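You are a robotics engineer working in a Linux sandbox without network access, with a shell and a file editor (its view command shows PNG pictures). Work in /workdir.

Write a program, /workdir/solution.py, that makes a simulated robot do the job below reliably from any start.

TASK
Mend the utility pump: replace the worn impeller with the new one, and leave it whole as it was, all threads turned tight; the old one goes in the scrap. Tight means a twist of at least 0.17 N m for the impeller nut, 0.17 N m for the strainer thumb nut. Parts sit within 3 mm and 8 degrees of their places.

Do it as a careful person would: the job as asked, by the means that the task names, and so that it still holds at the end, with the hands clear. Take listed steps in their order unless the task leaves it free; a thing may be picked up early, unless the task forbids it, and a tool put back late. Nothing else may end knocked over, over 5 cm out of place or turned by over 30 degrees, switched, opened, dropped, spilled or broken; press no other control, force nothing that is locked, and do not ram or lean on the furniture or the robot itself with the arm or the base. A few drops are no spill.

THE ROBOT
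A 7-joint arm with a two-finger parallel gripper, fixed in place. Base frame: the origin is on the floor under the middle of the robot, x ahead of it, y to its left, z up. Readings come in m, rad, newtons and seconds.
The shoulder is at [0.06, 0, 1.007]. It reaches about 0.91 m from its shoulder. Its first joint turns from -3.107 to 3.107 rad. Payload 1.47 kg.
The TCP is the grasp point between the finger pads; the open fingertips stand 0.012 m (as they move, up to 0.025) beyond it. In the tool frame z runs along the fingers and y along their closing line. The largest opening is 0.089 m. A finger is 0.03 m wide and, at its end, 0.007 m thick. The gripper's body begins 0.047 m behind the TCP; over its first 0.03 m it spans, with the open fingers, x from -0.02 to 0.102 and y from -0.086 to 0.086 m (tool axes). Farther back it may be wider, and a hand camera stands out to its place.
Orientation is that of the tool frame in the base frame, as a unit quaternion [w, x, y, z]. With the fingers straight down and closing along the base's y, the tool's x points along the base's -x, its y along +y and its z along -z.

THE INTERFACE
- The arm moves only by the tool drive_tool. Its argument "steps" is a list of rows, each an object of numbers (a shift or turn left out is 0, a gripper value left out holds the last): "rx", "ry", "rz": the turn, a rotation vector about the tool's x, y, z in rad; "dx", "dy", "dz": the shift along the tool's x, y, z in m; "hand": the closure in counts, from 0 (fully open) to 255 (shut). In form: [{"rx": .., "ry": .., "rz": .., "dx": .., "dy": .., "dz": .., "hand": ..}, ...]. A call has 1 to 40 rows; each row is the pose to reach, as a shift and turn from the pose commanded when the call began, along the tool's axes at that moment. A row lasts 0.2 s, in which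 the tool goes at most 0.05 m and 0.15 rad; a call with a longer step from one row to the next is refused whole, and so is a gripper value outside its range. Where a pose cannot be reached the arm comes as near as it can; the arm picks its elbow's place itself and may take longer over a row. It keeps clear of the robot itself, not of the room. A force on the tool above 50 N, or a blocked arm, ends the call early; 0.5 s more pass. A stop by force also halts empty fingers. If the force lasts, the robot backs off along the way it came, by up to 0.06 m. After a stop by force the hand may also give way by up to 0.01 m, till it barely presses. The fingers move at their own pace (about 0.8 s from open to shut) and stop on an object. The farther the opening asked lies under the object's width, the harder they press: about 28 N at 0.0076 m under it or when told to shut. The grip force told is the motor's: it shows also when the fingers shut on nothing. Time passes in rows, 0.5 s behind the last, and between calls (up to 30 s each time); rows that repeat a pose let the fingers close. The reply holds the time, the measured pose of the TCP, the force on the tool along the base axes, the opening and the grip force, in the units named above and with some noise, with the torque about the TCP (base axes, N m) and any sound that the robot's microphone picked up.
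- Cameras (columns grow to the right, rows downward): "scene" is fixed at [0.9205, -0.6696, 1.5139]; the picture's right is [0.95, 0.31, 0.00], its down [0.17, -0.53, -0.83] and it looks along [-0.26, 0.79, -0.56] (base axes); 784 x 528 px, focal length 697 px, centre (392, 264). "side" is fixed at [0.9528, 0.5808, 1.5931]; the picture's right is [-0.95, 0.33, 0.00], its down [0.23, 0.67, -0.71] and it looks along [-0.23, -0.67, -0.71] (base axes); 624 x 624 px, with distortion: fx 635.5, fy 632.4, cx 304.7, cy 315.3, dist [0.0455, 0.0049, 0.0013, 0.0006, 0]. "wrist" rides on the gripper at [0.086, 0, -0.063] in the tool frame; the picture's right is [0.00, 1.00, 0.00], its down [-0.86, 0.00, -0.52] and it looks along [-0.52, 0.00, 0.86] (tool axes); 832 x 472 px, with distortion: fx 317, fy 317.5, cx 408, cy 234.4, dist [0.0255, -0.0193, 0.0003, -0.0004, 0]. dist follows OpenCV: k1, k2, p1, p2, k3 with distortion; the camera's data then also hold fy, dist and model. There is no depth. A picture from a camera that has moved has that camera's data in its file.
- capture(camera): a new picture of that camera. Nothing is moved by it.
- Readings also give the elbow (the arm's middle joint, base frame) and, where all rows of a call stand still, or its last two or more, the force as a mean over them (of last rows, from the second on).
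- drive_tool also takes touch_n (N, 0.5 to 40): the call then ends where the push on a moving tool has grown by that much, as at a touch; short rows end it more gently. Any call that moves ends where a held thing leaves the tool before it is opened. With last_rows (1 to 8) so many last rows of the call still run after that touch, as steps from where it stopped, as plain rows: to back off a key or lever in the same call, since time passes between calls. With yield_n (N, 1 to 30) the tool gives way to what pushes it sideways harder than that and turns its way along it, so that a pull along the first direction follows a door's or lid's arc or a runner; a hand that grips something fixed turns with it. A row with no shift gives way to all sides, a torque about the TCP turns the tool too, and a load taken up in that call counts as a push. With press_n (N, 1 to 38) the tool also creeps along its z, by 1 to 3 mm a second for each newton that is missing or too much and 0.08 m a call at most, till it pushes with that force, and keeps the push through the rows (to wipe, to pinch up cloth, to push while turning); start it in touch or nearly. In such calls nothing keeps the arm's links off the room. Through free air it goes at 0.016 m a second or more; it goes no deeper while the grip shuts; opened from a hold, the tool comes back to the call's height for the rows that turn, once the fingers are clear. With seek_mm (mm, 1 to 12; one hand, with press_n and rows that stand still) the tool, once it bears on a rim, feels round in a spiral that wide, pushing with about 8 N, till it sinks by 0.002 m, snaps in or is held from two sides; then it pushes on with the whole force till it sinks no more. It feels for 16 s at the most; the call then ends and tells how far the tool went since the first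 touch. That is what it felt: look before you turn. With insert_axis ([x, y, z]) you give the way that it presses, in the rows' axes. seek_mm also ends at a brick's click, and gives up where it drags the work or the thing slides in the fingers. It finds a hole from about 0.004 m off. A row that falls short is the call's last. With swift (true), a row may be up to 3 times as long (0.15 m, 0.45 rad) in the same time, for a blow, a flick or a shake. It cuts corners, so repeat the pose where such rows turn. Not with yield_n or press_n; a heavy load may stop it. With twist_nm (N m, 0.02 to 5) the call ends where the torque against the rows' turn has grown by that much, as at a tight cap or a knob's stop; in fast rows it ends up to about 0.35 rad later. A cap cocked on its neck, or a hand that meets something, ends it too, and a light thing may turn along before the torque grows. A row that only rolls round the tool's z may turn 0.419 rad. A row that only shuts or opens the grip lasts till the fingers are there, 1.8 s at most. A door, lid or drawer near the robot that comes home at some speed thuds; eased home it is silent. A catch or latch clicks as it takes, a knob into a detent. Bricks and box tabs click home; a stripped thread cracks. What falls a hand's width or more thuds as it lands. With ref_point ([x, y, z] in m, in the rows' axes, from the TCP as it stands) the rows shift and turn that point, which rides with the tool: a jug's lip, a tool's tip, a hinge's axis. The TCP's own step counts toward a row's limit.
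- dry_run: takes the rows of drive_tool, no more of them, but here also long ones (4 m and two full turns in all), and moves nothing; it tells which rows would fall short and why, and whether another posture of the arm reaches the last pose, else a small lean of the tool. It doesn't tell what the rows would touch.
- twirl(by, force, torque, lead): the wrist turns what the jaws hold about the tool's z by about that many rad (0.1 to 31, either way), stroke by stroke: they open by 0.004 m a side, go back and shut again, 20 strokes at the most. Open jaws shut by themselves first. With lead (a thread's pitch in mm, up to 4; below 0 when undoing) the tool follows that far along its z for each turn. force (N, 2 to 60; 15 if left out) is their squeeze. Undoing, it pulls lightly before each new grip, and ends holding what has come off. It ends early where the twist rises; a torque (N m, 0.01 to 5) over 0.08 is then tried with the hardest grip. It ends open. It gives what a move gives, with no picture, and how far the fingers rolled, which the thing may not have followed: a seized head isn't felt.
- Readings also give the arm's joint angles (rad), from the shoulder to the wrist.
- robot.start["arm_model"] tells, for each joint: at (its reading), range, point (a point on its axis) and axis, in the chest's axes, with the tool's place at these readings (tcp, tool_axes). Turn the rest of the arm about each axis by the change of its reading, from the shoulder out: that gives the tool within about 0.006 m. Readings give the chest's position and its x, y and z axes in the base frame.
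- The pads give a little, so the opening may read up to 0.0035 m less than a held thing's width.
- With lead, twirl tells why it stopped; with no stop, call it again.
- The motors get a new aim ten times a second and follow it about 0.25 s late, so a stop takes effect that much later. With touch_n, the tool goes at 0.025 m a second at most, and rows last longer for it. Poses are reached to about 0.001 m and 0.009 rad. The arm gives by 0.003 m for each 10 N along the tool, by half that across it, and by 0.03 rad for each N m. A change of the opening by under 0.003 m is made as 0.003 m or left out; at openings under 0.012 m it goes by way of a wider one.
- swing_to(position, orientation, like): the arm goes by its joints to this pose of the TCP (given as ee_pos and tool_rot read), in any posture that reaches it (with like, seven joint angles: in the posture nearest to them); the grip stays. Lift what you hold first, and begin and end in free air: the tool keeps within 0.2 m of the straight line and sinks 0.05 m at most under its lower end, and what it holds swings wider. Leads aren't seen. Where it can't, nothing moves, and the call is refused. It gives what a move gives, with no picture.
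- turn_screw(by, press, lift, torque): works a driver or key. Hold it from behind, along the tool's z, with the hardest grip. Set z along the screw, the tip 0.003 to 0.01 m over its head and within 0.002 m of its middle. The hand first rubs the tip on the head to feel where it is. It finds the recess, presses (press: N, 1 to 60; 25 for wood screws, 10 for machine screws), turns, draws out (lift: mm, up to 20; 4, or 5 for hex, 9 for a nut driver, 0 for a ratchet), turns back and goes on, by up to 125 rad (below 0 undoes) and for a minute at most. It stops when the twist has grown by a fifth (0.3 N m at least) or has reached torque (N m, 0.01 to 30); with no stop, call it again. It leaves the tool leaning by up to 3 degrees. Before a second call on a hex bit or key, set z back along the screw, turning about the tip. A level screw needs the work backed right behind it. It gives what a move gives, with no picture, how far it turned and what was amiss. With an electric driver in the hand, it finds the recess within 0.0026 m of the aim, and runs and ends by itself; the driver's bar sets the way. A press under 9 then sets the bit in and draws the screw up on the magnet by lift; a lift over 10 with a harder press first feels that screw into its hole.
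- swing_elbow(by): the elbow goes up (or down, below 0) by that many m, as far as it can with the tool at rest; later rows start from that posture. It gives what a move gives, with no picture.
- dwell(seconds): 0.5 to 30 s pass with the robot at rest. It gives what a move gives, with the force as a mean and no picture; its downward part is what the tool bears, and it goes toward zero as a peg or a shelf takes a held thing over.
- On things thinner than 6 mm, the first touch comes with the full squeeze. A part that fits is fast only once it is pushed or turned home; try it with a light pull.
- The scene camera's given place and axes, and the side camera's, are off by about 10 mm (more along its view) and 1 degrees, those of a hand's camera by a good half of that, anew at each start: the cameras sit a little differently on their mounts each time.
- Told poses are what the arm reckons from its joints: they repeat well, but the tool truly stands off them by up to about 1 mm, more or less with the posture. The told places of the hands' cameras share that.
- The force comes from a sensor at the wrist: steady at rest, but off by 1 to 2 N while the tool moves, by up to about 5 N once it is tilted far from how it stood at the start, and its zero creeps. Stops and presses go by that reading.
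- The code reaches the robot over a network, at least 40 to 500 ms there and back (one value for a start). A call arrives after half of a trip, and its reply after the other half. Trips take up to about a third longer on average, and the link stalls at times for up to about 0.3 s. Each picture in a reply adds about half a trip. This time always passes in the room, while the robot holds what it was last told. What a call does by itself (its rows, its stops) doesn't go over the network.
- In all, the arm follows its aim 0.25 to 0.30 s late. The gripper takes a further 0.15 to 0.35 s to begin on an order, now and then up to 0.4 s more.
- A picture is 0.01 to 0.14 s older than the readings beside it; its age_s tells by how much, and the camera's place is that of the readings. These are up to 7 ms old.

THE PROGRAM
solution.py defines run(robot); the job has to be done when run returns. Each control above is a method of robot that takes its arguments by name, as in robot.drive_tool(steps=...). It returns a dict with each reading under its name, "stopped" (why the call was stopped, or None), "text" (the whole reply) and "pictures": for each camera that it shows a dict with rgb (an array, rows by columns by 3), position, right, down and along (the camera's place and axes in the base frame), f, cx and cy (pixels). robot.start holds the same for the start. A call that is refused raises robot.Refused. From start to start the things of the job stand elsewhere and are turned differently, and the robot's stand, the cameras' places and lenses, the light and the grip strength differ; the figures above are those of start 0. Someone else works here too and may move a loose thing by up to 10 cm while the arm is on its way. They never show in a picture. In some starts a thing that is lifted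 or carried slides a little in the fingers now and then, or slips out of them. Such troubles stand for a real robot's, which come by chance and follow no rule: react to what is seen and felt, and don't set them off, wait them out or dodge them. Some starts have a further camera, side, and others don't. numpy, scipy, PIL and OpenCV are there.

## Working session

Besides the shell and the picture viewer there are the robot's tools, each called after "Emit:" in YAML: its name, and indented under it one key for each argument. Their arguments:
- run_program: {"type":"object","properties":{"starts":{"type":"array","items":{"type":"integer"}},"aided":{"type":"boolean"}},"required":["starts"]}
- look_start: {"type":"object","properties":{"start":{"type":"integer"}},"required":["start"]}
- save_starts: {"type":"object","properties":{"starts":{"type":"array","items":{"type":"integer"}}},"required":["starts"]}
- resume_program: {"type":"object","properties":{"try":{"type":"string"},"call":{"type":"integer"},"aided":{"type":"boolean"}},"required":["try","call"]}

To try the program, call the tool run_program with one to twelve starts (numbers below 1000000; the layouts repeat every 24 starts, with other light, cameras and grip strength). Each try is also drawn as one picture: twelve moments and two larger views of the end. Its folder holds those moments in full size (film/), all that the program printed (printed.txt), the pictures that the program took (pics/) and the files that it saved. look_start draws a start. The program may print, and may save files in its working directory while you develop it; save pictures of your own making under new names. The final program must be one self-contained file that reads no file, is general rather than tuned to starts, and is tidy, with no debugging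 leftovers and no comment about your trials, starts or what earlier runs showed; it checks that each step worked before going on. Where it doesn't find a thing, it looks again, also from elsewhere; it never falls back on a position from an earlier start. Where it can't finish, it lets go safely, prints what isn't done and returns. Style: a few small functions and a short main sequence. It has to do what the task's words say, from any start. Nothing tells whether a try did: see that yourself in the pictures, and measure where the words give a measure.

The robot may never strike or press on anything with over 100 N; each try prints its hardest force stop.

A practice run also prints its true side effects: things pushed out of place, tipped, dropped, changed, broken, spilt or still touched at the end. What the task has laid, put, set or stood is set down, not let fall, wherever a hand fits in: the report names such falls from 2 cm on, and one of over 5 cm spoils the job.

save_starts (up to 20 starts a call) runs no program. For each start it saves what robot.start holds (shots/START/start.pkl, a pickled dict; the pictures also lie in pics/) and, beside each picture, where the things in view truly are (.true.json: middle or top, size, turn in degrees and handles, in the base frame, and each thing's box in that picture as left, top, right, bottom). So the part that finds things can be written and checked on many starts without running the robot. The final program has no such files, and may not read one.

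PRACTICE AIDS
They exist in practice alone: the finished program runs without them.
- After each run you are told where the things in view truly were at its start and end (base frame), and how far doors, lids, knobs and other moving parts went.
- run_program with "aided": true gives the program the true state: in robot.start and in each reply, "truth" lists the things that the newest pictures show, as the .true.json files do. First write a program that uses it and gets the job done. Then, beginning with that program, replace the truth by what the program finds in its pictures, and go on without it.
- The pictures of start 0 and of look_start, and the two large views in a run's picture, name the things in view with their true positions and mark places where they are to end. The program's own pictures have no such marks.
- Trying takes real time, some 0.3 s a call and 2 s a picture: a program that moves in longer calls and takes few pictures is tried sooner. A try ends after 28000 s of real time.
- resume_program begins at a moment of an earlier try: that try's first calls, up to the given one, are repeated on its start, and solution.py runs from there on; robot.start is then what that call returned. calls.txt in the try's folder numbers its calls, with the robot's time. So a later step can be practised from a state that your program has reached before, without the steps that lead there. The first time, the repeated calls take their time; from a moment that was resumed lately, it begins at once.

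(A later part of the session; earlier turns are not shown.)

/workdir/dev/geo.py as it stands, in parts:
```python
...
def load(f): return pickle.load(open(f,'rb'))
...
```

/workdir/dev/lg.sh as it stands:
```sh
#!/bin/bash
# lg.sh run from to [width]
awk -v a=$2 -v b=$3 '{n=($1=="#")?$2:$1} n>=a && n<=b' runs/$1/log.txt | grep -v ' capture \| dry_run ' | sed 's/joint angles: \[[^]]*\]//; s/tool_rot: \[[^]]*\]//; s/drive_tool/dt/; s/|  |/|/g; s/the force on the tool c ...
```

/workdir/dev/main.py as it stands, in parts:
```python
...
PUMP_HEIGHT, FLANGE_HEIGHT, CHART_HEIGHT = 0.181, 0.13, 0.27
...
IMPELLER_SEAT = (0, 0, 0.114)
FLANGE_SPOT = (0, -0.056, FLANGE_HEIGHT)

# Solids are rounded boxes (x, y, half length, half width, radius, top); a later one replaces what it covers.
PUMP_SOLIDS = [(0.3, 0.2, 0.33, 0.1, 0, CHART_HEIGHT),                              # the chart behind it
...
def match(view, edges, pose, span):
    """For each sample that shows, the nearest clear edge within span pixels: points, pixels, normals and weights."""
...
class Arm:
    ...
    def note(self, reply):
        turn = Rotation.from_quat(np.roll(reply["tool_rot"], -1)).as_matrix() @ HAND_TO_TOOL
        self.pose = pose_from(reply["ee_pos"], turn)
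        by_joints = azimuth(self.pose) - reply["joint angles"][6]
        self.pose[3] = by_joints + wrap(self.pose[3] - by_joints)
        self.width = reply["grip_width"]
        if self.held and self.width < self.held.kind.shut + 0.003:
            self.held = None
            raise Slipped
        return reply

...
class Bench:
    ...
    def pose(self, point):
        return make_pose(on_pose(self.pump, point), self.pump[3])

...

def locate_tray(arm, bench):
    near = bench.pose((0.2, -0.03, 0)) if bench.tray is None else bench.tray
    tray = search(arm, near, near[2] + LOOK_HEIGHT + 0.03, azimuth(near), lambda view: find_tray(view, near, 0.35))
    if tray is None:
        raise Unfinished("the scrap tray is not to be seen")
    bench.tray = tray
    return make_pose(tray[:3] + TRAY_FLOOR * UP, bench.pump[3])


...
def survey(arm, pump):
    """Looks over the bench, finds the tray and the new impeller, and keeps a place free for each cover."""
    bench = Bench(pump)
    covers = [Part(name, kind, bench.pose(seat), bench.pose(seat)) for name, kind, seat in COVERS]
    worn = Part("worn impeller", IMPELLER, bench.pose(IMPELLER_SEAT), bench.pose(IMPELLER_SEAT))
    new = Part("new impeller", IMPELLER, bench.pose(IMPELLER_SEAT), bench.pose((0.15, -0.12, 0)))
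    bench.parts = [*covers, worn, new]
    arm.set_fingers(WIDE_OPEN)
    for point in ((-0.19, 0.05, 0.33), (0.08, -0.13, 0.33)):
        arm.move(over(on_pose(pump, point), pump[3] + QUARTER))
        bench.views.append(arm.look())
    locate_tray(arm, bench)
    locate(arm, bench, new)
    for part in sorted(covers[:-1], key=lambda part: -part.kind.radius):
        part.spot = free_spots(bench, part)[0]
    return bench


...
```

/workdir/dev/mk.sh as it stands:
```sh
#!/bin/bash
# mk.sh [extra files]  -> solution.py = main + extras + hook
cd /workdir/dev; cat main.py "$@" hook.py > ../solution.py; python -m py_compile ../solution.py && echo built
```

View /tmp/a.png

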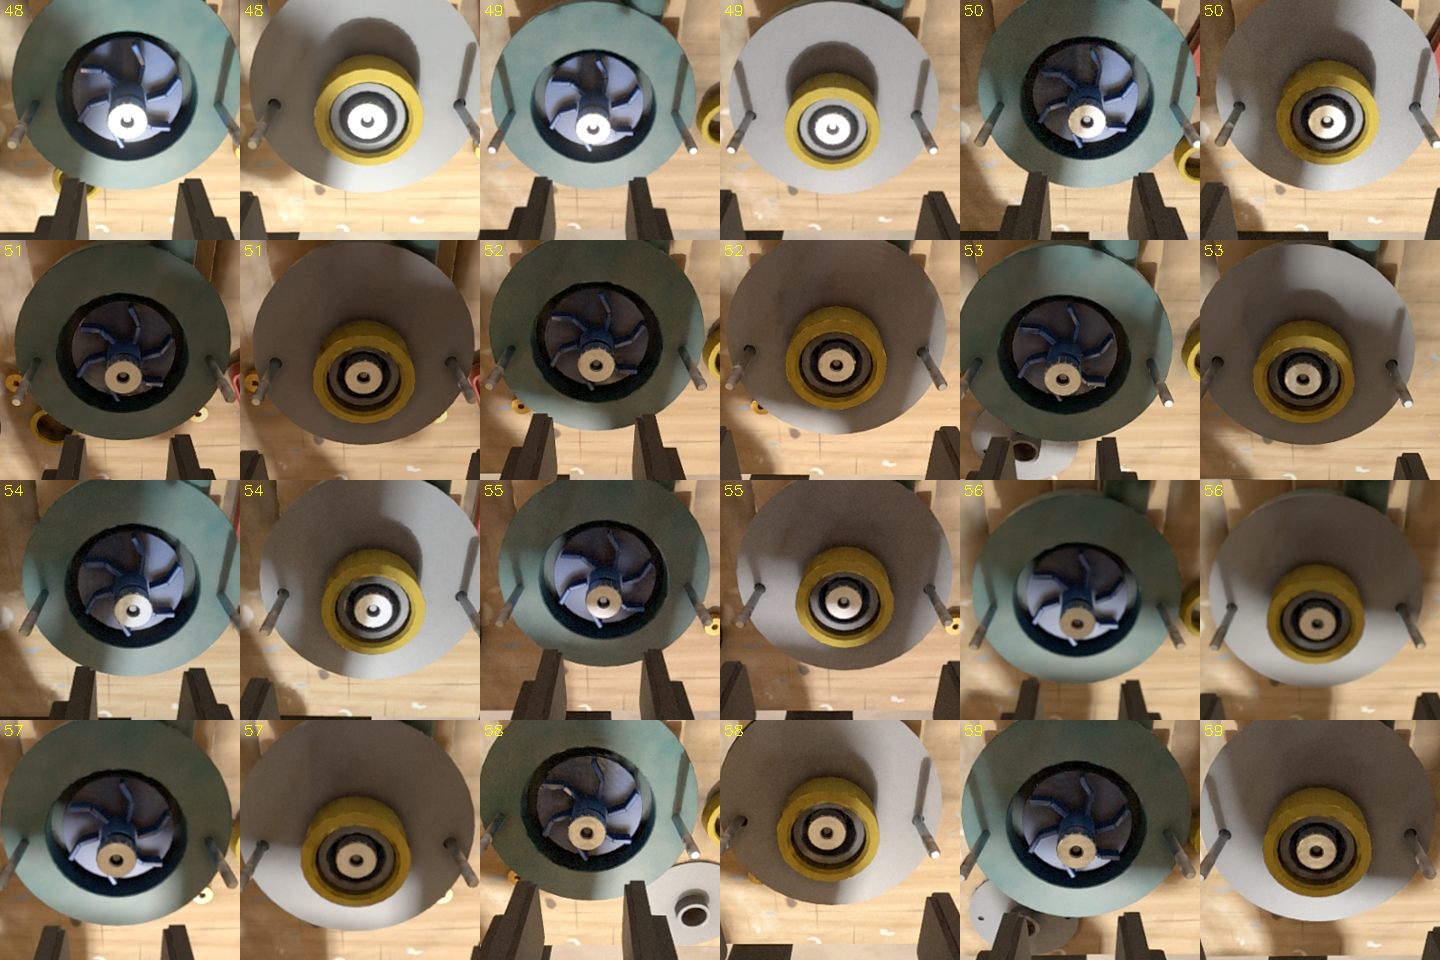

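```bash
cd /workdir; python - <<'EOF'
import re,glob,numpy as np
rows=[]
for f in sorted(glob.glob('runs/01[37]_*/log.txt')+glob.glob('runs/036*/log.txt')):
    for l in open(f):
        m=re.match(r'(\d+) twirl \[([a-z ]+)\] twirl<(\w+).*ee_pos: \[[^,]*, [^,]*, ([\d.]+)\].*?\| force: \[[^,]*, [^,]*, ([-\d.]+)\].*stopped: (.*)',l)
        if m: rows.append((m[3],m[2],round(1000*(float(m[4])-(0.906 if 'impeller' in m[2] else 0.931)),1),float(m[5]),f.split('/')[1],m[6][:50]))
for way in sorted({r[0] for r in rows}):
    R=sorted([r for r in rows if r[0]==way],key=lambda r:r[2]); print(way,len(R)); print(*R[:4],'...',*R[-7:],sep='\n')
EOF
for s in 50 52 55 58; do echo == $s; grep -n 'FALSE\|left the tool' runs/036_start$s/log.txt | cut -c1-120; done; dev/lg.sh 036_start50 64 74 220;  dev/lg.sh 036_start50 214 232 220; dev/lg.sh 036_start50 280 312 220 | grep '^#'
```

```text
lift 47
('lift', 'impeller nut', 2.1, 0.9, '013_start41', 'it turns too hard, or the strokes slip, at about 0')
('lift', 'right thumb nut', 5.7, -0.4, '013_start34', 'it has come off its thread and is still held')
('lift', 'right thumb nut', 6.3, -0.4, '013_start34', 'it has come off its thread and is still held')
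('lift', 'right thumb nut', 6.3, 0.0, '013_start34', 'it has come off its thread and is still held')
...
('lift', 'left thumb nut', 13.5, -0.4, '013_start37', 'it has come off its thread and is still held')
('lift', 'right thumb nut', 13.5, -0.5, '013_start38', 'it has come off its thread and is still held')
('lift', 'impeller nut', 13.6, -0.9, '013_start38', 'it has come off its thread and is still held')
('lift', 'left thumb nut', 13.6, -0.5, '013_start39', 'it has come off its thread and is still held')
('lift', 'left thumb nut', 13.8, -0.3, '013_start41', 'it has come off its thread and is still held')
('lift', 'impeller nut', 14.2, 0.5, '013_start39', 'it has come off its thread and is still held')
('lift', 'left thumb nut', 14.6, -0.4, '013_start38', 'it has come off its thread and is still held')
take 72
('take', 'left thumb nut', 9.2, -0.4, '017_start33', 'it has come off its thread and is still held')
('take', 'left thumb nut', 9.5, -0.7, '017_start34', 'it has come off its thread and is still held')
('take', 'impeller nut', 9.5, -0.5, '017_start34', 'it has come off its thread and is still held')
('take', 'right thumb nut', 9.5, -0.9, '036_start50', 'it has come off its thread and is still held')
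...
('take', 'left thumb nut', 12.7, -0.6, '017_start38', 'it has come off its thread and is still held')
('take', 'impeller nut', 12.9, -0.3, '017_start41', 'it has come off its thread and is still held')
('take', 'left thumb nut', 13.0, -0.3, '017_start41', 'it has come off its thread and is still held')
('take', 'right thumb nut', 13.1, 0.1, '036_start48', 'it has come off its thread and is still held')
('take', 'impeller nut', 13.1, -0.6, '036_start59', 'it has come off its thread and is still held')
('take', 'right thumb nut', 14.4, -0.4, '036_start49', 'it has come off its thread and is still held')
('take', 'left thumb nut', 14.7, -0.3, '017_start42', 'it has come off its thread and is still held')
tighten 91
('tighten', 'impeller nut', -1.5, -0.4, '036_start59', 'the twist at the wrist rose to the torque asked fo')
('tighten', 'impeller nut', -1.4, -0.3, '036_start50', 'the twist at the wrist rose to the torque asked fo')
('tighten', 'right thumb nut', -1.3, -0.4, '036_start50', 'the twist at the wrist rose to the torque asked fo')
('tighten', 'impeller nut', -1.1, 0.5, '013_start30', 'the twist at the wrist rose to the torque asked fo')
...
('tighten', 'left thumb nut', 4.2, -0.5, '017_start38', 'the twist at the wrist rose to the torque asked fo')
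('tighten', 'impeller nut', 4.6, 0.0, '013_start34', 'the twist at the wrist rose to the torque asked fo')
('tighten', 'impeller nut', 5.6, 0.3, '017_start46', 'it turns too hard, or the strokes slip, at about 0')
('tighten', 'impeller nut', 8.6, 0.9, '013_start41', 'the jaws are shut, and hold nothing')
('tighten', 'right thumb nut', 12.2, 1.1, '013_start34', 'the grip shut on nothing')
('tighten', 'right thumb nut', 12.2, 0.6, '013_start34', 'the grip shut on nothing')
('tighten', 'right thumb nut', 12.3, 0.2, '013_start34', 'the grip shut on nothing')
== 50
77:69 drive_tool [right thumb nut] drive<feel<set_down<park<handle {'touch_n': 3.5} :: t: 484.4 | ee_pos: [0.4835, 0.025
263:218 drive_tool [suction plate] drive<move<rise<travel<insert  :: t: 1061.1 | ee_pos: [0.5687, 0.1013, 0.8485] | tool
356:# 288 reach_for FALSE right thumb nut
== 52
324:# 265 reach_for FALSE right thumb nut
== 55
243:# 202 reach_for FALSE suction plate
== 58
315:# 261 reach_for FALSE strainer foot
64 twirl [right thumb nut] twirl<take {'by': -31, 'lead': -1.0, 'force': 30} :: t: 476.3 | [0.4698, -0.1756, 0.9405] | force: [0.5, 0.3, -0.9] |  width: 0.0221 | force: 27.5 | fingers rolled: -9.425 | strokes: 4 | stoppe
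# 65 choose right thumb nut cost 0.02 crowd 0.00 [483.1, 24.9, 765.4] y30 t0@-90 regrip None
66 dt [right thumb nut] move<rise<travel<set_down  :: t: 477.9 | [0.4696, -0.1756, 0.9649] | force: [0.8, 0.5, -0.9] |  width: 0.0221 | force: 27.5 | 
67 dt [right thumb nut] move<travel<set_down<park  :: t: 481.3 | [0.4828, 0.0246, 0.964] | force: [1.0, 0.1, -0.7] |  width: 0.0221 | force: 28.3 | 
68 dt [right thumb nut] move<set_down<park  :: t: 482.7 | [0.4833, 0.025, 0.8205] | force: [0.7, -0.1, -0.5] |  width: 0.0221 | force: 27.9 | 
69 dt [right thumb nut] feel<set_down<park  :: t: 484.4 | [0.4835, 0.0254, 0.7894] | force: [1.0, 0.2, -0.2] |  width: 0.0 | force: 21.4 | stopped in row 1: the held thing left the tool
70 dt [right thumb nut] set_fingers  :: t: 485.9 | [0.4832, 0.0254, 0.7892] | force: [1.1, 0.2, -0.3] |  width: 0.0387 | force: 0.1 | 
71 dt [right thumb nut] move<rise<travel<look_at  :: t: 488.5 | [0.4834, 0.0253, 0.9704] | force: [0.6, 0.3, -0.2] |  width: 0.0387 | force: 0.1 | 
72 dt [right thumb nut] move<travel<look_at<locate  :: t: 489.3 | [0.4835, 0.0252, 0.969] | force: [0.9, 0.1, -0.3] |  width: 0.0387 | force: 0.1 | 
# 73 confirm ok at [483.5, 25.4, 739.4] y-60 t0@-90 :: 0.58 [483.2, 25.4, 739.4] y-60 t0@-90 / 0.49 [483.8, 25.6, 753.4] y-60 t180@-90 
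# 74 choose right thumb nut cost 0.00 crowd 0.00 [483.2, 25.4, 765.4] y30 t0@-90 regrip None
214 dt [suction plate] feel<reach_for  :: t: 1056.0 | [0.5694, 0.1017, 0.7944] | force: [0.8, 0.8, -0.4] |  width: 0.0552 | force: 0.1 | 
# 215 confirm ok at [569.1, 101.6, 739.4] y-90 t0@-90 :: 0.71 [569.1, 101.7, 739.4] y-90 t0@-90 / 0.00 None 
216 dt [suction plate] feel<reach_for  :: t: 1058.0 | [0.5693, 0.1021, 0.7691] | force: [0.7, 0.4, -0.3] |  width: 0.0552 | force: 0.0 | 
217 dt [suction plate] set_fingers<take  :: t: 1059.4 | [0.5694, 0.1019, 0.7692] | force: [1.0, 0.7, -0.2] |  width: 0.0387 | force: 27.9 | 
218 dt [suction plate] move<rise<travel<insert  :: t: 1061.1 | [0.5687, 0.1013, 0.8485] | force: [0.6, 0.6, -0.9] |  width: 0.0184 | force: 0.0 | stopped in row 5: the held thing left the tool
219 dt [suction plate] set_fingers  :: t: 1062.6 | [0.5689, 0.1013, 0.8486] | force: [0.6, 0.4, -0.6] |  width: 0.0552 | force: 0.0 | 
220 dt [suction plate] move<rise<travel<look_at  :: t: 1064.7 | [0.5682, 0.1014, 0.9692] | force: [0.7, 0.5, -0.6] |  width: 0.0552 | force: 0.1 | 
221 dt [suction plate] move<travel<look_at<locate  :: t: 1065.5 | [0.5693, 0.1018, 0.9696] | force: [0.4, 0.6, -0.5] |  width: 0.0552 | force: 0.0 | 
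# 222 confirm ok at [568.7, 101.3, 739.4] y-90 t0@-90 :: 0.85 [569.3, 102.3, 739.4] y-90 t0@-90 / 0.00 None 
# 223 choose suction plate cost 0.00 crowd 0.00 [569.3, 102.3, 769.4] y0 t0@-90 regrip None
224 dt [suction plate] move<travel<reach_for  :: t: 1067.5 | [0.5698, 0.1017, 0.8397] | force: [1.4, 0.9, -0.5] |  width: 0.0552 | force: 0.0 | 
225 dt [suction plate] feel<reach_for  :: t: 1068.3 | [0.5687, 0.1025, 0.839] | force: [0.7, 0.6, -0.4] |  width: 0.0552 | force: 0.0 | 
# 226 confirm ok at [569.3, 102.3, 739.4] y-90 t0@-90 :: 0.83 [569.4, 102.3, 739.4] y-90 t0@-90 / 0.00 None 
227 dt [suction plate] feel<reach_for  :: t: 1071.1 | [0.5696, 0.1017, 0.7947] | force: [0.8, 0.9, -0.3] |  width: 0.0552 | force: 0.1 | 
# 228 confirm ok at [569.4, 102.3, 739.4] y-90 t0@-90 :: 0.69 [569.1, 102.0, 739.4] y-90 t0@-90 / 0.00 None 
229 dt [suction plate] feel<reach_for  :: t: 1073.1 | [0.569, 0.1022, 0.7688] | force: [0.9, 0.5, -0.7] |  width: 0.0552 | force: 0.0 | 
230 dt [suction plate] set_fingers<take  :: t: 1074.5 | [0.569, 0.1022, 0.7689] | force: [0.7, 0.9, 0.0] |  width: 0.0387 | force: 28.2 | 
231 dt [suction plate] move<rise<travel<insert  :: t: 1078.2 | [0.5675, 0.1025, 1.0566] | force: [1.1, 1.1, -1.5] |  width: 0.0387 | force: 27.9 | 
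232 dt [suction plate] move<travel<insert<fit  :: t: 1080.2 | [0.47, -0.1202, 1.0562] | force: [0.6, 0.9, -1.7] |  width: 0.0387 | force: 28.3 | 
# 281 confirm ok at [483.7, 25.1, 739.4] y-60 t0@-90 :: 0.60 [483.8, 25.7, 739.4] y-60 t0@-90 / 0.49 [483.7, 25.7, 753.4] y-60 t180@-90 
# 282 choose right thumb nut cost 0.00 crowd 0.00 [483.8, 25.7, 765.4] y30 t0@-90 regrip None
# 286 confirm ok at [483.8, 25.7, 739.4] y-60 t0@-90 :: 0.79 [484.0, 25.2, 739.4] y-60 t0@-90 / 0.50 [482.7, 24.4, 753.4] y-60 t180@-90 
# 288 confirm NONE at [484.0, 25.2, 739.4] y-60 t0@-90 :: 0.18 [491.7, 27.7, 739.4] y-60 t0@-90 / 0.17 [471.0, 33.7, 750.9] y-60 t92@-63 
# 288 reach_for FALSE right thumb nut
# 291 confirm NONE at [484.0, 25.2, 739.4] y-60 t0@-90 :: 0.26 [478.3, 29.5, 739.4] y-60 t0@-90 / 0.24 [485.7, 33.2, 750.9] y-60 t88@-143 
# 301 inspect right thumb nut 0.38 at [593.6, -2.3, 753.4] -> [601.4, -7.7, 767.4] y-60 t180@-90 :: 0.38 [601.4, -7.7, 767.4] y-60 t180@-90 / 0.60 [599.3, -8.9, 738.5] y-60 t0@-90 
# 307 inspect right thumb nut 0.69 at [425.9, 57.9, 739.4] -> [425.8, 57.7, 739.4] y-60 t0@-90 :: 0.69 [425.8, 57.7, 739.4] y-60 t0@-90 / 0.70 [425.8, 57.9, 739.9] y-60 t0@-90 
# 308 choose right thumb nut cost 0.00 crowd 0.00 [425.8, 57.7, 765.4] y30 t0@-90 regrip None
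# 312 confirm ok at [425.8, 57.7, 739.4] y-60 t0@-90 :: 0.80 [425.7, 57.7, 739.4] y-60 t0@-90 / 0.49 [424.4, 56.9, 753.4] y-60 t180@-90 
```

```bash
cd /workdir; grep -h 'left the tool' runs/*/log.txt | grep -v '^#' | sed -E 's/^([0-9]+) ([a-z_]+) \[([a-z ]*)\] ([a-z_<]*).*grip_width: ([0-9.]+) \| grip_force: ([0-9.]+).*stopped(.*)/\3 | \4 | w=\5 f=\6 |\7/' | cut -c1-170 | sort | uniq -c | sort -k2 | head -50; echo; grep -ho 'stopped[^|]*' runs/*/log.txt | sed -E 's/[0-9.]+/N/g' | cut -c1-130 | sort | uniq -c | sort -rn
```

```text
      1 filter sleeve | drive<move<travel<set_down<park | w=0.0508 f=0.1 | in row 9: the held thing left the tool; the commanded pose is now the measured one
      1 impeller nut | drive<move<rise<lift<handle | w=0.0 f=22.6 | in row 3: the held thing left the tool; the commanded pose is now the measured one
      1 impeller nut | drive<move<rise<lift<handle | w=0.0 f=22.7 | in row 8: the held thing left the tool; the commanded pose is now the measured one
      1 impeller nut | drive<move<set_down<park<handle | w=0.0 f=21.4 | in row 12: the held thing left the tool; the commanded pose is now the measured one
      1 impeller nut | drive<move<set_down<park<handle | w=0.0 f=21.7 | in row 1: the held thing left the tool; the commanded pose is now the measured one
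      1 impeller nut | drive<move<set_down<park<handle | w=0.0 f=22.8 | in row 18: the held thing left the tool; the commanded pose is now the measured one
      1 impeller nut | set_fingers<take<handle | w=0.0 f=19.0 | in row 1: the held thing left the tool; the commanded pose is now the measured one
      1 inlet filter sleeve | move<lower<put | w=0.0 f=20.6 | in row 3: the held thing left the tool; the commanded pose is now the measured one
      1 left thumb nut | drive<move<rise<lift<handle | w=0.0016 f=0.1 | in row 5: the held thing left the tool; the commanded pose is now the measured one
      1 left thumb nut | drive<move<set_down<park<handle | w=0.0 f=22.8 | in row 20: the held thing left the tool; the commanded pose is now the measured one
      1 right thumb nut | drive<feel<set_down<park<handle | w=0.0 f=21.4 | in row 1: the held thing left the tool; the commanded pose is now the measured one
      1 right thumb nut | drive<move<insert<fit<handle | w=0.0017 f=0.0 | in row 5: the held thing left the tool; the commanded pose is now the measured one
      1 right thumb nut | drive<move<rise<lift<handle | w=0.002 f=0.1 | in row 6: the held thing left the tool; the commanded pose is now the measured one
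      1 strainer foot | drive<move<rise<travel<set_down | w=0.0 f=20.7 | in row 3: the held thing left the tool; the commanded pose is now the measured one
      1 strainer foot | drive<move<rise<travel<set_down | w=0.0 f=21.6 | in row 3: the held thing left the tool; the commanded pose is now the measured one
      1 strainer foot | drive<move<set_down<park | w=0.0 f=21.4 | in row 4: the held thing left the tool; the commanded pose is now the measured one
      1 strainer foot | drive<move<set_down<park<handle | w=0.0 f=20.1 | in row 6: the held thing left the tool; the commanded pose is now the measured one
      1 suction plate | drive<move<rise<travel<insert | w=0.0183 f=0.1 | in row 5: the held thing left the tool; the commanded pose is now the measured one
      1 suction plate | drive<move<rise<travel<insert | w=0.0184 f=0.0 | in row 5: the held thing left the tool; the commanded pose is now the measured one
      1 suction plate | drive<move<rise<travel<insert | w=0.0187 f=0.1 | in row 5: the held thing left the tool; the commanded pose is now the measured one
      1 suction plate | drive<move<travel<insert<fit | w=0.0187 f=0.0 | in row 1: the held thing left the tool; the commanded pose is now the measured one
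      1 worn impeller | drive<move<rise<lift<handle | w=0.0 f=20.7 | in row 5: the held thing left the tool; the commanded pose is now the measured one
      1 worn impeller | drive<move<rise<tip_out<handle | w=0.0 f=18.5 | in row 2: the held thing left the tool; the commanded pose is now the measured one
      1 worn impeller | drive<move<search<locate_tray<set_down | w=0.0 f=20.6 | in row 7: the held thing left the tool; the commanded pose is now the measured one

    648 stopped in row N: the force on the tool changed by as much as was asked
    133 stopped: it has come off its thread and is still held
    105 stopped: the twist at the wrist rose to the torque asked for
     24 stopped in row N: the held thing left the tool; the commanded pose is now the measured one
     23 stopped in row N: it sank and bears again, or is held from two sides; the commanded pose is now the measured one
      5 stopped in row N: the force on the tool passed its limit at N N (the readings are from after the stop); the commanded pose is now 
      3 stopped: the grip shut on nothing
      2 stopped: it turns too hard, or the strokes slip, at about N N m
      1 stopped: the jaws are shut, and hold nothing
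```

```bash
cd /workdir; python - <<'EOF'
s=open('dev/main.py').read()
def rep(a,b):
    global s
    assert s.count(a)==1,(s.count(a),a); s=s.replace(a,b)
rep('''        if self.held and self.width < self.held.kind.shut + 0.003:
''','''        if self.held and (self.width < self.held.kind.shut + 0.003 or "left the tool" in (reply["stopped"] or "")):
''')
rep('''FLANGE_SPOT = (0, -0.056, FLANGE_HEIGHT)
''','''FLANGE_SPOT = (0, -0.056, FLANGE_HEIGHT)
BESIDE_PUMP, BEFORE_PUMP = (0.2, -0.03, 0), (0.15, -0.12, 0)    # where the searches for loose things begin
''')
rep('bench.pose((0.2, -0.03, 0)) if','bench.pose(BESIDE_PUMP) if')
rep('bench.pose((0.15, -0.12, 0)))','bench.pose(BEFORE_PUMP))')
rep('''def locate_tray(arm, bench):
''','''def locate_tray(arm, bench):
    """Looks where the scrap tray stands now; returns the middle of its floor."""
''')
open('dev/main.py','w').write(s)
import re,ast,collections
t=ast.parse(s); names=collections.Counter(re.findall(r'[A-Za-z_]\w*',s))
defs=set()
for n in ast.walk(t):
    if isinstance(n,(ast.FunctionDef,ast.ClassDef)): defs.add(n.name)
    if isinstance(n,ast.Name) and isinstance(n.ctx,ast.Store): defs.add(n.id)
    if isinstance(n,ast.arg): defs.add(n.arg)
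    if isinstance(n,ast.alias): defs.add(n.asname or n.name)
print('used once:',[d for d in defs if names[d]<2])
print('long:',[i+1 for i,l in enumerate(s.split('\n')) if len(l)>120])
print(sorted(((n.end_lineno-n.lineno+1,n.name) for n in ast.walk(t) if isinstance(n,ast.FunctionDef)),reverse=True)[:8])
EOF
python -m pyflakes dev/main.py 2>&1 | head; grep -n -i 'start [0-9]\|trial\|debug\|truth\|open(\|pickle' dev/main.py; python - <<'EOF'
import pickle
d=pickle.load(open('/workdir/runs/036_start48/start.pkl','rb')); print(list(d), d.get('stopped','no key'))
EOF
```

```text
used once: ['__post_init__']
long: []
[(23, 'handle'), (22, 'free_spots'), (22, 'calibrate'), (19, 'set_down'), (17, 'corner_grips'), (16, 'survey'), (16, 'run'), (16, 'reach_for')]
python3.13: No module named pyflakes
['stopped', 'text', 't', 'ee_pos', 'tool_rot', 'wrist_force', 'wrist_torque', 'grip_width', 'grip_force', 'joint angles', 'elbow', 'chest position', 'chest axes', 'pictures', 'arm_model'] None
```

```bash
cd /workdir/dev; cp main.py main_v5.py; ./mk.sh
```

```text
built
```

Emit:
run_program:
  starts: [60,61,62,63,64,65,66,67,68,69,70,71]

```text
start 60: the program ran to its end; ended at 1727 s after 463 calls; force stops 0; side effects: none; picture: runs/037_start60/film.png
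truly, at the start (base frame, m): new impeller middle [0.537, 0.044, 0.753], turned -24.0 degrees; suction plate middle [0.559, 0.247, 0.881], turned -45.0 degrees; strainer foot middle [0.559, 0.247, 0.897], turned -45.0 degrees; strainer thumb nut middle [0.519, 0.287, 0.912], turned -45.0 degrees; strainer thumb nut middle [0.598, 0.208, 0.912], turned -45.0 degrees; scrap top [0.68, 0.121, 0.744], turned -177.0 degrees
truly, at the end (base frame, m): new impeller middle [0.559, 0.248, 0.867], turned -46.0 degrees; suction plate middle [0.56, 0.247, 0.881], turned -45.0 degrees; strainer foot middle [0.559, 0.248, 0.897], turned -45.0 degrees; strainer thumb nut middle [0.519, 0.287, 0.912], turned -18.0 degrees; strainer thumb nut middle [0.598, 0.208, 0.912], turned -31.0 degrees; worn impeller middle [0.68, 0.124, 0.757], turned -105.0 degrees; scrap top [0.68, 0.121, 0.744], turned -177.0 degrees; scrap tray middle [0.68, 0.121, 0.752], turned -177.0 degrees
The pump is mended and the worn impeller is in the scrap tray.
43 inspect new impeller 0.74; 264 left the tool: right thumb nut ['rise', 'travel']; 278 inspect right thumb nut 0.71; 279 choose right thumb nut; 299 choose right thumb nut; 340 short: left thumb nut ['travel', 'look_at']; 341 short: left thumb nut ['travel', 'look_at']; 395 choose left thumb nut; 419 reach_for FALSE left thumb nut; 432 inspect left thumb nut 0.73; 451 seek left thumb nut
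real 2197 s, cpu 43 s

start 61: the program ran to its end; ended at 1629 s after 324 calls; force stops 0; side effects: none; picture: runs/037_start61/film.png
truly, at the start (base frame, m): new impeller middle [0.29, -0.243, 0.753], turned 147.0 degrees; suction plate middle [0.47, -0.12, 0.881], turned -90.0 degrees; strainer foot middle [0.47, -0.12, 0.897], turned -90.0 degrees; strainer thumb nut middle [0.47, -0.064, 0.912], turned -90.0 degrees; strainer thumb nut middle [0.47, -0.176, 0.912], turned -90.0 degrees; scrap top [0.443, -0.328, 0.744], turned 18.0 degrees; scrap tray middle [0.443, -0.328, 0.752], turned 18.0 degrees
truly, at the end (base frame, m): new impeller middle [0.471, -0.119, 0.867], turned 150.0 degrees; suction plate middle [0.47, -0.12, 0.881], turned -91.0 degrees; strainer foot middle [0.47, -0.12, 0.897], turned -90.0 degrees; strainer thumb nut middle [0.47, -0.064, 0.912], turned -109.0 degrees; strainer thumb nut middle [0.47, -0.176, 0.912], turned -113.0 degrees; worn impeller middle [0.444, -0.328, 0.757], turned -120.0 degrees; scrap top [0.443, -0.328, 0.744], turned 18.0 degrees; scrap tray middle [0.443, -0.328, 0.752], turned 18.0 degrees; pump leaflet middle [0.725, -0.325, 0.873], turned -101.0 degrees
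The pump is mended and the worn impeller is in the scrap tray.
41 inspect new impeller 0.66; 200 reach_for FALSE suction plate; 212 inspect suction plate 0.68; 288 seek right thumb nut; 313 seek left thumb nut
real 2114 s, cpu 35 s

start 62: the program ran to its end; ended at 1656 s after 363 calls; force stops 0; side effects: none; picture: runs/037_start62/film.png
truly, at the start (base frame, m): new impeller middle [0.695, 0.074, 0.753], turned -41.0 degrees; suction plate middle [0.488, 0.389, 0.881], turned -45.0 degrees; strainer foot middle [0.488, 0.389, 0.897], turned -45.0 degrees; strainer thumb nut middle [0.448, 0.429, 0.912], turned -45.0 degrees; strainer thumb nut middle [0.528, 0.349, 0.912], turned -45.0 degrees; scrap top [0.593, 0.243, 0.744], turned 40.0 degrees
truly, at the end (base frame, m): new impeller middle [0.487, 0.389, 0.867], turned -44.0 degrees; suction plate middle [0.488, 0.389, 0.881], turned -44.0 degrees; strainer foot middle [0.487, 0.39, 0.897], turned 134.0 degrees; strainer thumb nut middle [0.448, 0.429, 0.912], turned 105.0 degrees; strainer thumb nut middle [0.528, 0.349, 0.912], turned -88.0 degrees; worn impeller middle [0.593, 0.245, 0.757], turned -45.0 degrees; scrap top [0.593, 0.243, 0.744], turned 40.0 degrees; scrap tray middle [0.593, 0.243, 0.752], turned 40.0 degrees
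The pump is mended and the worn impeller is in the scrap tray.
43 inspect new impeller 0.12; 68 inspect new impeller 0.69; 277 left the tool: strainer foot ['rise', 'travel']; 290 inspect strainer foot 0.70
real 2231 s, cpu 43 s

start 63: the program ran to its end; ended at 1537 s after 312 calls; force stops 0; side effects: none; picture: runs/037_start63/film.png
truly, at the start (base frame, m): new impeller middle [0.528, 0.243, 0.753], turned -11.0 degrees; suction plate middle [0.488, 0.389, 0.881], turned -45.0 degrees; strainer foot middle [0.488, 0.389, 0.897], turned -45.0 degrees; strainer thumb nut middle [0.448, 0.429, 0.912], turned -45.0 degrees; strainer thumb nut middle [0.528, 0.349, 0.912], turned -45.0 degrees; scrap top [0.693, 0.212, 0.744], turned -45.0 degrees
truly, at the end (base frame, m): new impeller middle [0.488, 0.389, 0.867], turned 77.0 degrees; suction plate middle [0.487, 0.39, 0.881], turned -44.0 degrees; strainer foot middle [0.487, 0.389, 0.897], turned -45.0 degrees; strainer thumb nut middle [0.448, 0.429, 0.912], turned 102.0 degrees; strainer thumb nut middle [0.528, 0.349, 0.912], turned -67.0 degrees; worn impeller middle [0.692, 0.211, 0.757], turned 75.0 degrees; scrap top [0.693, 0.212, 0.744], turned -45.0 degrees; scrap tray middle [0.693, 0.212, 0.752], turned -45.0 degrees
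The pump is mended and the worn impeller is in the scrap tray.
43 inspect new impeller 0.68
real 2061 s, cpu 28 s

start 64: the program ran to its end; ended at 1596 s after 333 calls; force stops 0; side effects: none; picture: runs/037_start64/film.png
truly, at the start (base frame, m): new impeller middle [0.182, 0.345, 0.753], turned 178.0 degrees; suction plate middle [0.17, 0.52, 0.881], turned 0.0 degrees; strainer foot middle [0.17, 0.52, 0.897], turned 0.0 degrees; strainer thumb nut middle [0.114, 0.52, 0.912], turned 0.0 degrees; strainer thumb nut middle [0.226, 0.52, 0.912], turned 0.0 degrees; scrap top [0.391, 0.472, 0.744], turned -151.0 degrees
truly, at the end (base frame, m): new impeller middle [0.17, 0.52, 0.867], turned 121.0 degrees; suction plate middle [0.17, 0.52, 0.881], turned 0.0 degrees; strainer foot middle [0.17, 0.521, 0.897], turned 0.0 degrees; strainer thumb nut middle [0.114, 0.52, 0.912], turned -31.0 degrees; strainer thumb nut middle [0.226, 0.52, 0.912], turned -47.0 degrees; worn impeller middle [0.39, 0.473, 0.757], turned 0.0 degrees; scrap top [0.391, 0.472, 0.744], turned -151.0 degrees; scrap tray middle [0.391, 0.472, 0.752], turned -151.0 degrees
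The pump is mended and the worn impeller is in the scrap tray.
43 inspect new impeller 0.70; 267 reach_for FALSE right thumb nut; 282 inspect right thumb nut 0.73; 322 seek left thumb nut
real 2084 s, cpu 34 s

start 65: the program ran to its end; ended at 1499 s after 307 calls; force stops 0; side effects: none; picture: runs/037_start65/film.png
truly, at the start (base frame, m): new impeller middle [0.433, -0.364, 0.753], turned -98.0 degrees; suction plate middle [0.47, -0.22, 0.881], turned -90.0 degrees; strainer foot middle [0.47, -0.22, 0.897], turned -90.0 degrees; strainer thumb nut middle [0.47, -0.164, 0.912], turned -90.0 degrees; strainer thumb nut middle [0.47, -0.276, 0.912], turned -90.0 degrees; scrap top [0.49, -0.49, 0.744], turned -90.0 degrees
truly, at the end (base frame, m): new impeller middle [0.47, -0.22, 0.867], turned -30.0 degrees; suction plate middle [0.471, -0.219, 0.881], turned -90.0 degrees; strainer foot middle [0.471, -0.219, 0.897], turned -90.0 degrees; strainer thumb nut middle [0.47, -0.164, 0.912], turned -125.0 degrees; strainer thumb nut middle [0.47, -0.276, 0.912], turned -153.0 degrees; worn impeller middle [0.49, -0.49, 0.757], turned 150.0 degrees; scrap top [0.49, -0.49, 0.744], turned -90.0 degrees; scrap tray middle [0.49, -0.49, 0.752], turned -90.0 degrees
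The pump is mended and the worn impeller is in the scrap tray.
42 inspect new impeller 0.77; 228 seek filter sleeve; 272 seek right thumb nut
real 2088 s, cpu 28 s

start 66: the program ran to its end; ended at 1546 s after 328 calls; force stops 0; side effects: none; picture: runs/037_start66/film.png
truly, at the start (base frame, m): new impeller middle [0.257, 0.353, 0.753], turned 20.0 degrees; suction plate middle [0.17, 0.52, 0.881], turned 0.0 degrees; inlet filter sleeve middle [0.17, 0.52, 0.886], turned 0.0 degrees; strainer foot middle [0.17, 0.52, 0.897], turned 0.0 degrees; strainer thumb nut middle [0.114, 0.52, 0.912], turned 0.0 degrees; strainer thumb nut middle [0.226, 0.52, 0.912], turned 0.0 degrees; scrap top [0.327, 0.477, 0.744], turned -180.0 degrees
truly, at the end (base frame, m): new impeller middle [0.17, 0.521, 0.867], turned -101.0 degrees; suction plate middle [0.169, 0.521, 0.881], turned 0.0 degrees; inlet filter sleeve middle [0.17, 0.521, 0.886], turned 0.0 degrees; strainer foot middle [0.17, 0.52, 0.897], turned 0.0 degrees; strainer thumb nut middle [0.114, 0.52, 0.912], turned -18.0 degrees; strainer thumb nut middle [0.226, 0.52, 0.912], turned -27.0 degrees; worn impeller middle [0.327, 0.478, 0.757], turned -1.0 degrees; scrap top [0.327, 0.477, 0.744], turned -180.0 degrees; scrap tray middle [0.327, 0.477, 0.752], turned -180.0 degrees; pump leaflet middle [0.418, 0.752, 0.873], turned -13.0 degrees
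The pump is mended and the worn impeller is in the scrap tray.
43 inspect new impeller 0.74; 243 reach_for FALSE strainer foot; 256 inspect strainer foot 0.73; 317 seek left thumb nut
real 2033 s, cpu 34 s

start 67: the program ran to its end; ended at 1532 s after 309 calls; force stops 0; side effects: none; picture: runs/037_start67/film.png
truly, at the start (base frame, m): new impeller middle [0.409, 0.162, 0.753], turned 129.0 degrees; suction plate middle [0.488, 0.318, 0.881], turned -45.0 degrees; strainer foot middle [0.488, 0.318, 0.897], turned -45.0 degrees; strainer thumb nut middle [0.448, 0.358, 0.912], turned -45.0 degrees; strainer thumb nut middle [0.528, 0.279, 0.912], turned -45.0 degrees; scrap top [0.621, 0.184, 0.744], turned -50.0 degrees
truly, at the end (base frame, m): new impeller middle [0.488, 0.318, 0.867], turned 76.0 degrees; suction plate middle [0.489, 0.318, 0.881], turned -46.0 degrees; strainer foot middle [0.488, 0.318, 0.897], turned -45.0 degrees; strainer thumb nut middle [0.448, 0.358, 0.912], turned -70.0 degrees; strainer thumb nut middle [0.528, 0.279, 0.912], turned -71.0 degrees; worn impeller middle [0.622, 0.186, 0.757], turned 15.0 degrees; scrap top [0.621, 0.184, 0.744], turned -51.0 degrees; scrap tray middle [0.621, 0.184, 0.752], turned -51.0 degrees; pump leaflet middle [0.806, 0.345, 0.873], turned -31.0 degrees
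The pump is mended and the worn impeller is in the scrap tray.
43 inspect new impeller 0.68; 187 seek impeller nut; 273 seek right thumb nut; 298 seek left thumb nut
real 2077 s, cpu 28 s

start 68: the program ran to its end; ended at 1560 s after 353 calls; force stops 0; side effects: none; picture: runs/037_start68/film.png
truly, at the start (base frame, m): new impeller middle [0.474, 0.102, 0.753], turned 121.0 degrees; suction plate middle [0.488, 0.318, 0.881], turned -45.0 degrees; strainer foot middle [0.488, 0.318, 0.897], turned -45.0 degrees; strainer thumb nut middle [0.448, 0.358, 0.912], turned -45.0 degrees; strainer thumb nut middle [0.528, 0.279, 0.912], turned -45.0 degrees; scrap top [0.615, 0.201, 0.744], turned -108.0 degrees
truly, at the end (base frame, m): new impeller middle [0.488, 0.319, 0.867], turned 136.0 degrees; suction plate middle [0.488, 0.319, 0.881], turned -45.0 degrees; strainer foot middle [0.488, 0.317, 0.897], turned -45.0 degrees; strainer thumb nut middle [0.448, 0.358, 0.912], turned -65.0 degrees; strainer thumb nut middle [0.528, 0.279, 0.912], turned -65.0 degrees; worn impeller middle [0.616, 0.2, 0.757], turned 15.0 degrees; scrap top [0.615, 0.201, 0.744], turned -108.0 degrees; scrap tray middle [0.615, 0.201, 0.752], turned -108.0 degrees
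The pump is mended and the worn impeller is in the scrap tray.
43 inspect new impeller 0.73; 162 left the tool: new impeller ['rise', 'travel']; 199 seek impeller nut; 216 reach_for FALSE suction plate; 228 inspect suction plate 0.79; 298 left the tool: right thumb nut ['rise', 'travel']; 316 seek right thumb nut; 342 seek left thumb nut
real 2151 s, cpu 36 s

start 69: the program ran to its end; ended at 1550 s after 311 calls; force stops 0; side effects: none; picture: runs/037_start69/film.png
truly, at the start (base frame, m): new impeller middle [0.631, 0.008, 0.753], turned -85.0 degrees; suction plate middle [0.559, 0.247, 0.881], turned -45.0 degrees; strainer foot middle [0.559, 0.247, 0.897], turned -45.0 degrees; strainer thumb nut middle [0.519, 0.287, 0.912], turned -45.0 degrees; strainer thumb nut middle [0.598, 0.208, 0.912], turned -45.0 degrees; scrap top [0.764, 0.071, 0.744], turned -45.0 degrees
truly, at the end (base frame, m): new impeller middle [0.558, 0.247, 0.867], turned -135.0 degrees; suction plate middle [0.559, 0.247, 0.881], turned -45.0 degrees; strainer foot middle [0.558, 0.248, 0.897], turned -46.0 degrees; strainer thumb nut middle [0.519, 0.287, 0.912], turned -74.0 degrees; strainer thumb nut middle [0.598, 0.208, 0.912], turned -88.0 degrees; worn impeller middle [0.765, 0.072, 0.757], turned 90.0 degrees; scrap top [0.764, 0.071, 0.744], turned -45.0 degrees; pump leaflet middle [0.87, 0.292, 0.873], turned -32.0 degrees; scrap tray middle [0.764, 0.071, 0.752], turned -45.0 degrees
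The pump is mended and the worn impeller is in the scrap tray.
43 inspect new impeller 0.64; 253 seek strainer foot; 274 seek right thumb nut
real 2054 s, cpu 28 s

start 70: the program ran to its end; ended at 2017 s after 876 calls; force stops 0; side effects: none; picture: runs/037_start70/film.png
truly, at the start (base frame, m): new impeller middle [0.486, 0.211, 0.753], turned -120.0 degrees; suction plate middle [0.523, 0.354, 0.881], turned -45.0 degrees; strainer foot middle [0.523, 0.354, 0.897], turned -45.0 degrees; strainer thumb nut middle [0.484, 0.393, 0.912], turned -45.0 degrees; strainer thumb nut middle [0.563, 0.314, 0.912], turned -45.0 degrees; scrap top [0.728, 0.177, 0.744], turned -45.0 degrees
truly, at the end (base frame, m): new impeller middle [0.359, 0.549, 0.753], turned 48.0 degrees; suction plate middle [0.559, 0.092, 0.751], turned -45.0 degrees; inlet filter sleeve middle [0.432, 0.484, 0.752], turned -15.0 degrees; strainer foot middle [0.287, 0.432, 0.763], turned -45.0 degrees; impeller nut middle [0.551, 0.342, 0.862], turned -157.0 degrees; strainer thumb nut middle [0.614, 0.212, 0.747], turned -45.0 degrees; strainer thumb nut middle [0.562, 0.21, 0.747], turned 75.0 degrees; worn impeller middle [0.285, 0.286, 0.753], turned -45.0 degrees; scrap top [0.728, 0.177, 0.744], turned -45.0 degrees; pump leaflet middle [0.863, 0.352, 0.873], turned -34.0 degrees; scrap tray middle [0.728, 0.177, 0.752], turned -45.0 degrees
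Stopped, because the impeller nut would not go where it belongs. Not done: fit the impeller nut, fit the suction plate, fit the filter sleeve, fit the strainer foot, fit the right thumb nut, fit the left thumb nut.
43 inspect new impeller 0.73; 168 inspect new impeller 0.59; 205 tighten FALSE impeller nut; 216 vanes [547.1, 355.2, 867.7] y0 t90@4 ; 278 inspect impeller nut 0.37; 285 inspect impeller nut 0.37; 297 inspect impeller nut 0.34; 320 inspect impeller nut 0.25; 330 inspect impeller nut 0.29; 343 inspect impeller nut 0.27; 352 inspect impeller nut 0.27; 359 inspect impeller nut 0.30; 366 inspect impeller nut 0.27; 374 inspect impeller nut 0.44; 381 inspect impeller nut 0.52; 382 choose impeller nut; 390 reach_for FALSE impeller nut; 398 choose impeller nut; 404 reach_for FALSE impeller nut; 420 choose impeller nut; 426 reach_for FALSE impeller nut; 444 choose impeller nut; 452 reach_for FALSE i
real 2516 s, cpu 123 s

start 71: the program ran to its end; ended at 1608 s after 306 calls; force stops 0; side effects: none; picture: runs/037_start71/film.png
truly, at the start (base frame, m): new impeller middle [0.331, -0.217, 0.753], turned 21.0 degrees; suction plate middle [0.52, -0.12, 0.881], turned -90.0 degrees; strainer foot middle [0.52, -0.12, 0.897], turned -90.0 degrees; strainer thumb nut middle [0.52, -0.064, 0.912], turned -90.0 degrees; strainer thumb nut middle [0.52, -0.176, 0.912], turned -90.0 degrees; scrap top [0.54, -0.39, 0.744], turned -90.0 degrees
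truly, at the end (base frame, m): new impeller middle [0.521, -0.119, 0.867], turned 30.0 degrees; suction plate middle [0.52, -0.12, 0.881], turned -90.0 degrees; strainer foot middle [0.521, -0.119, 0.897], turned -90.0 degrees; strainer thumb nut middle [0.52, -0.064, 0.912], turned -110.0 degrees; strainer thumb nut middle [0.52, -0.176, 0.912], turned -115.0 degrees; worn impeller middle [0.541, -0.389, 0.757], turned 30.0 degrees; scrap top [0.54, -0.39, 0.744], turned -90.0 degrees; scrap tray middle [0.54, -0.39, 0.752], turned -90.0 degrees
The pump is mended and the worn impeller is in the scrap tray.
43 inspect new impeller 0.65; 295 seek left thumb nut
real 2078 s, cpu 28 s
```

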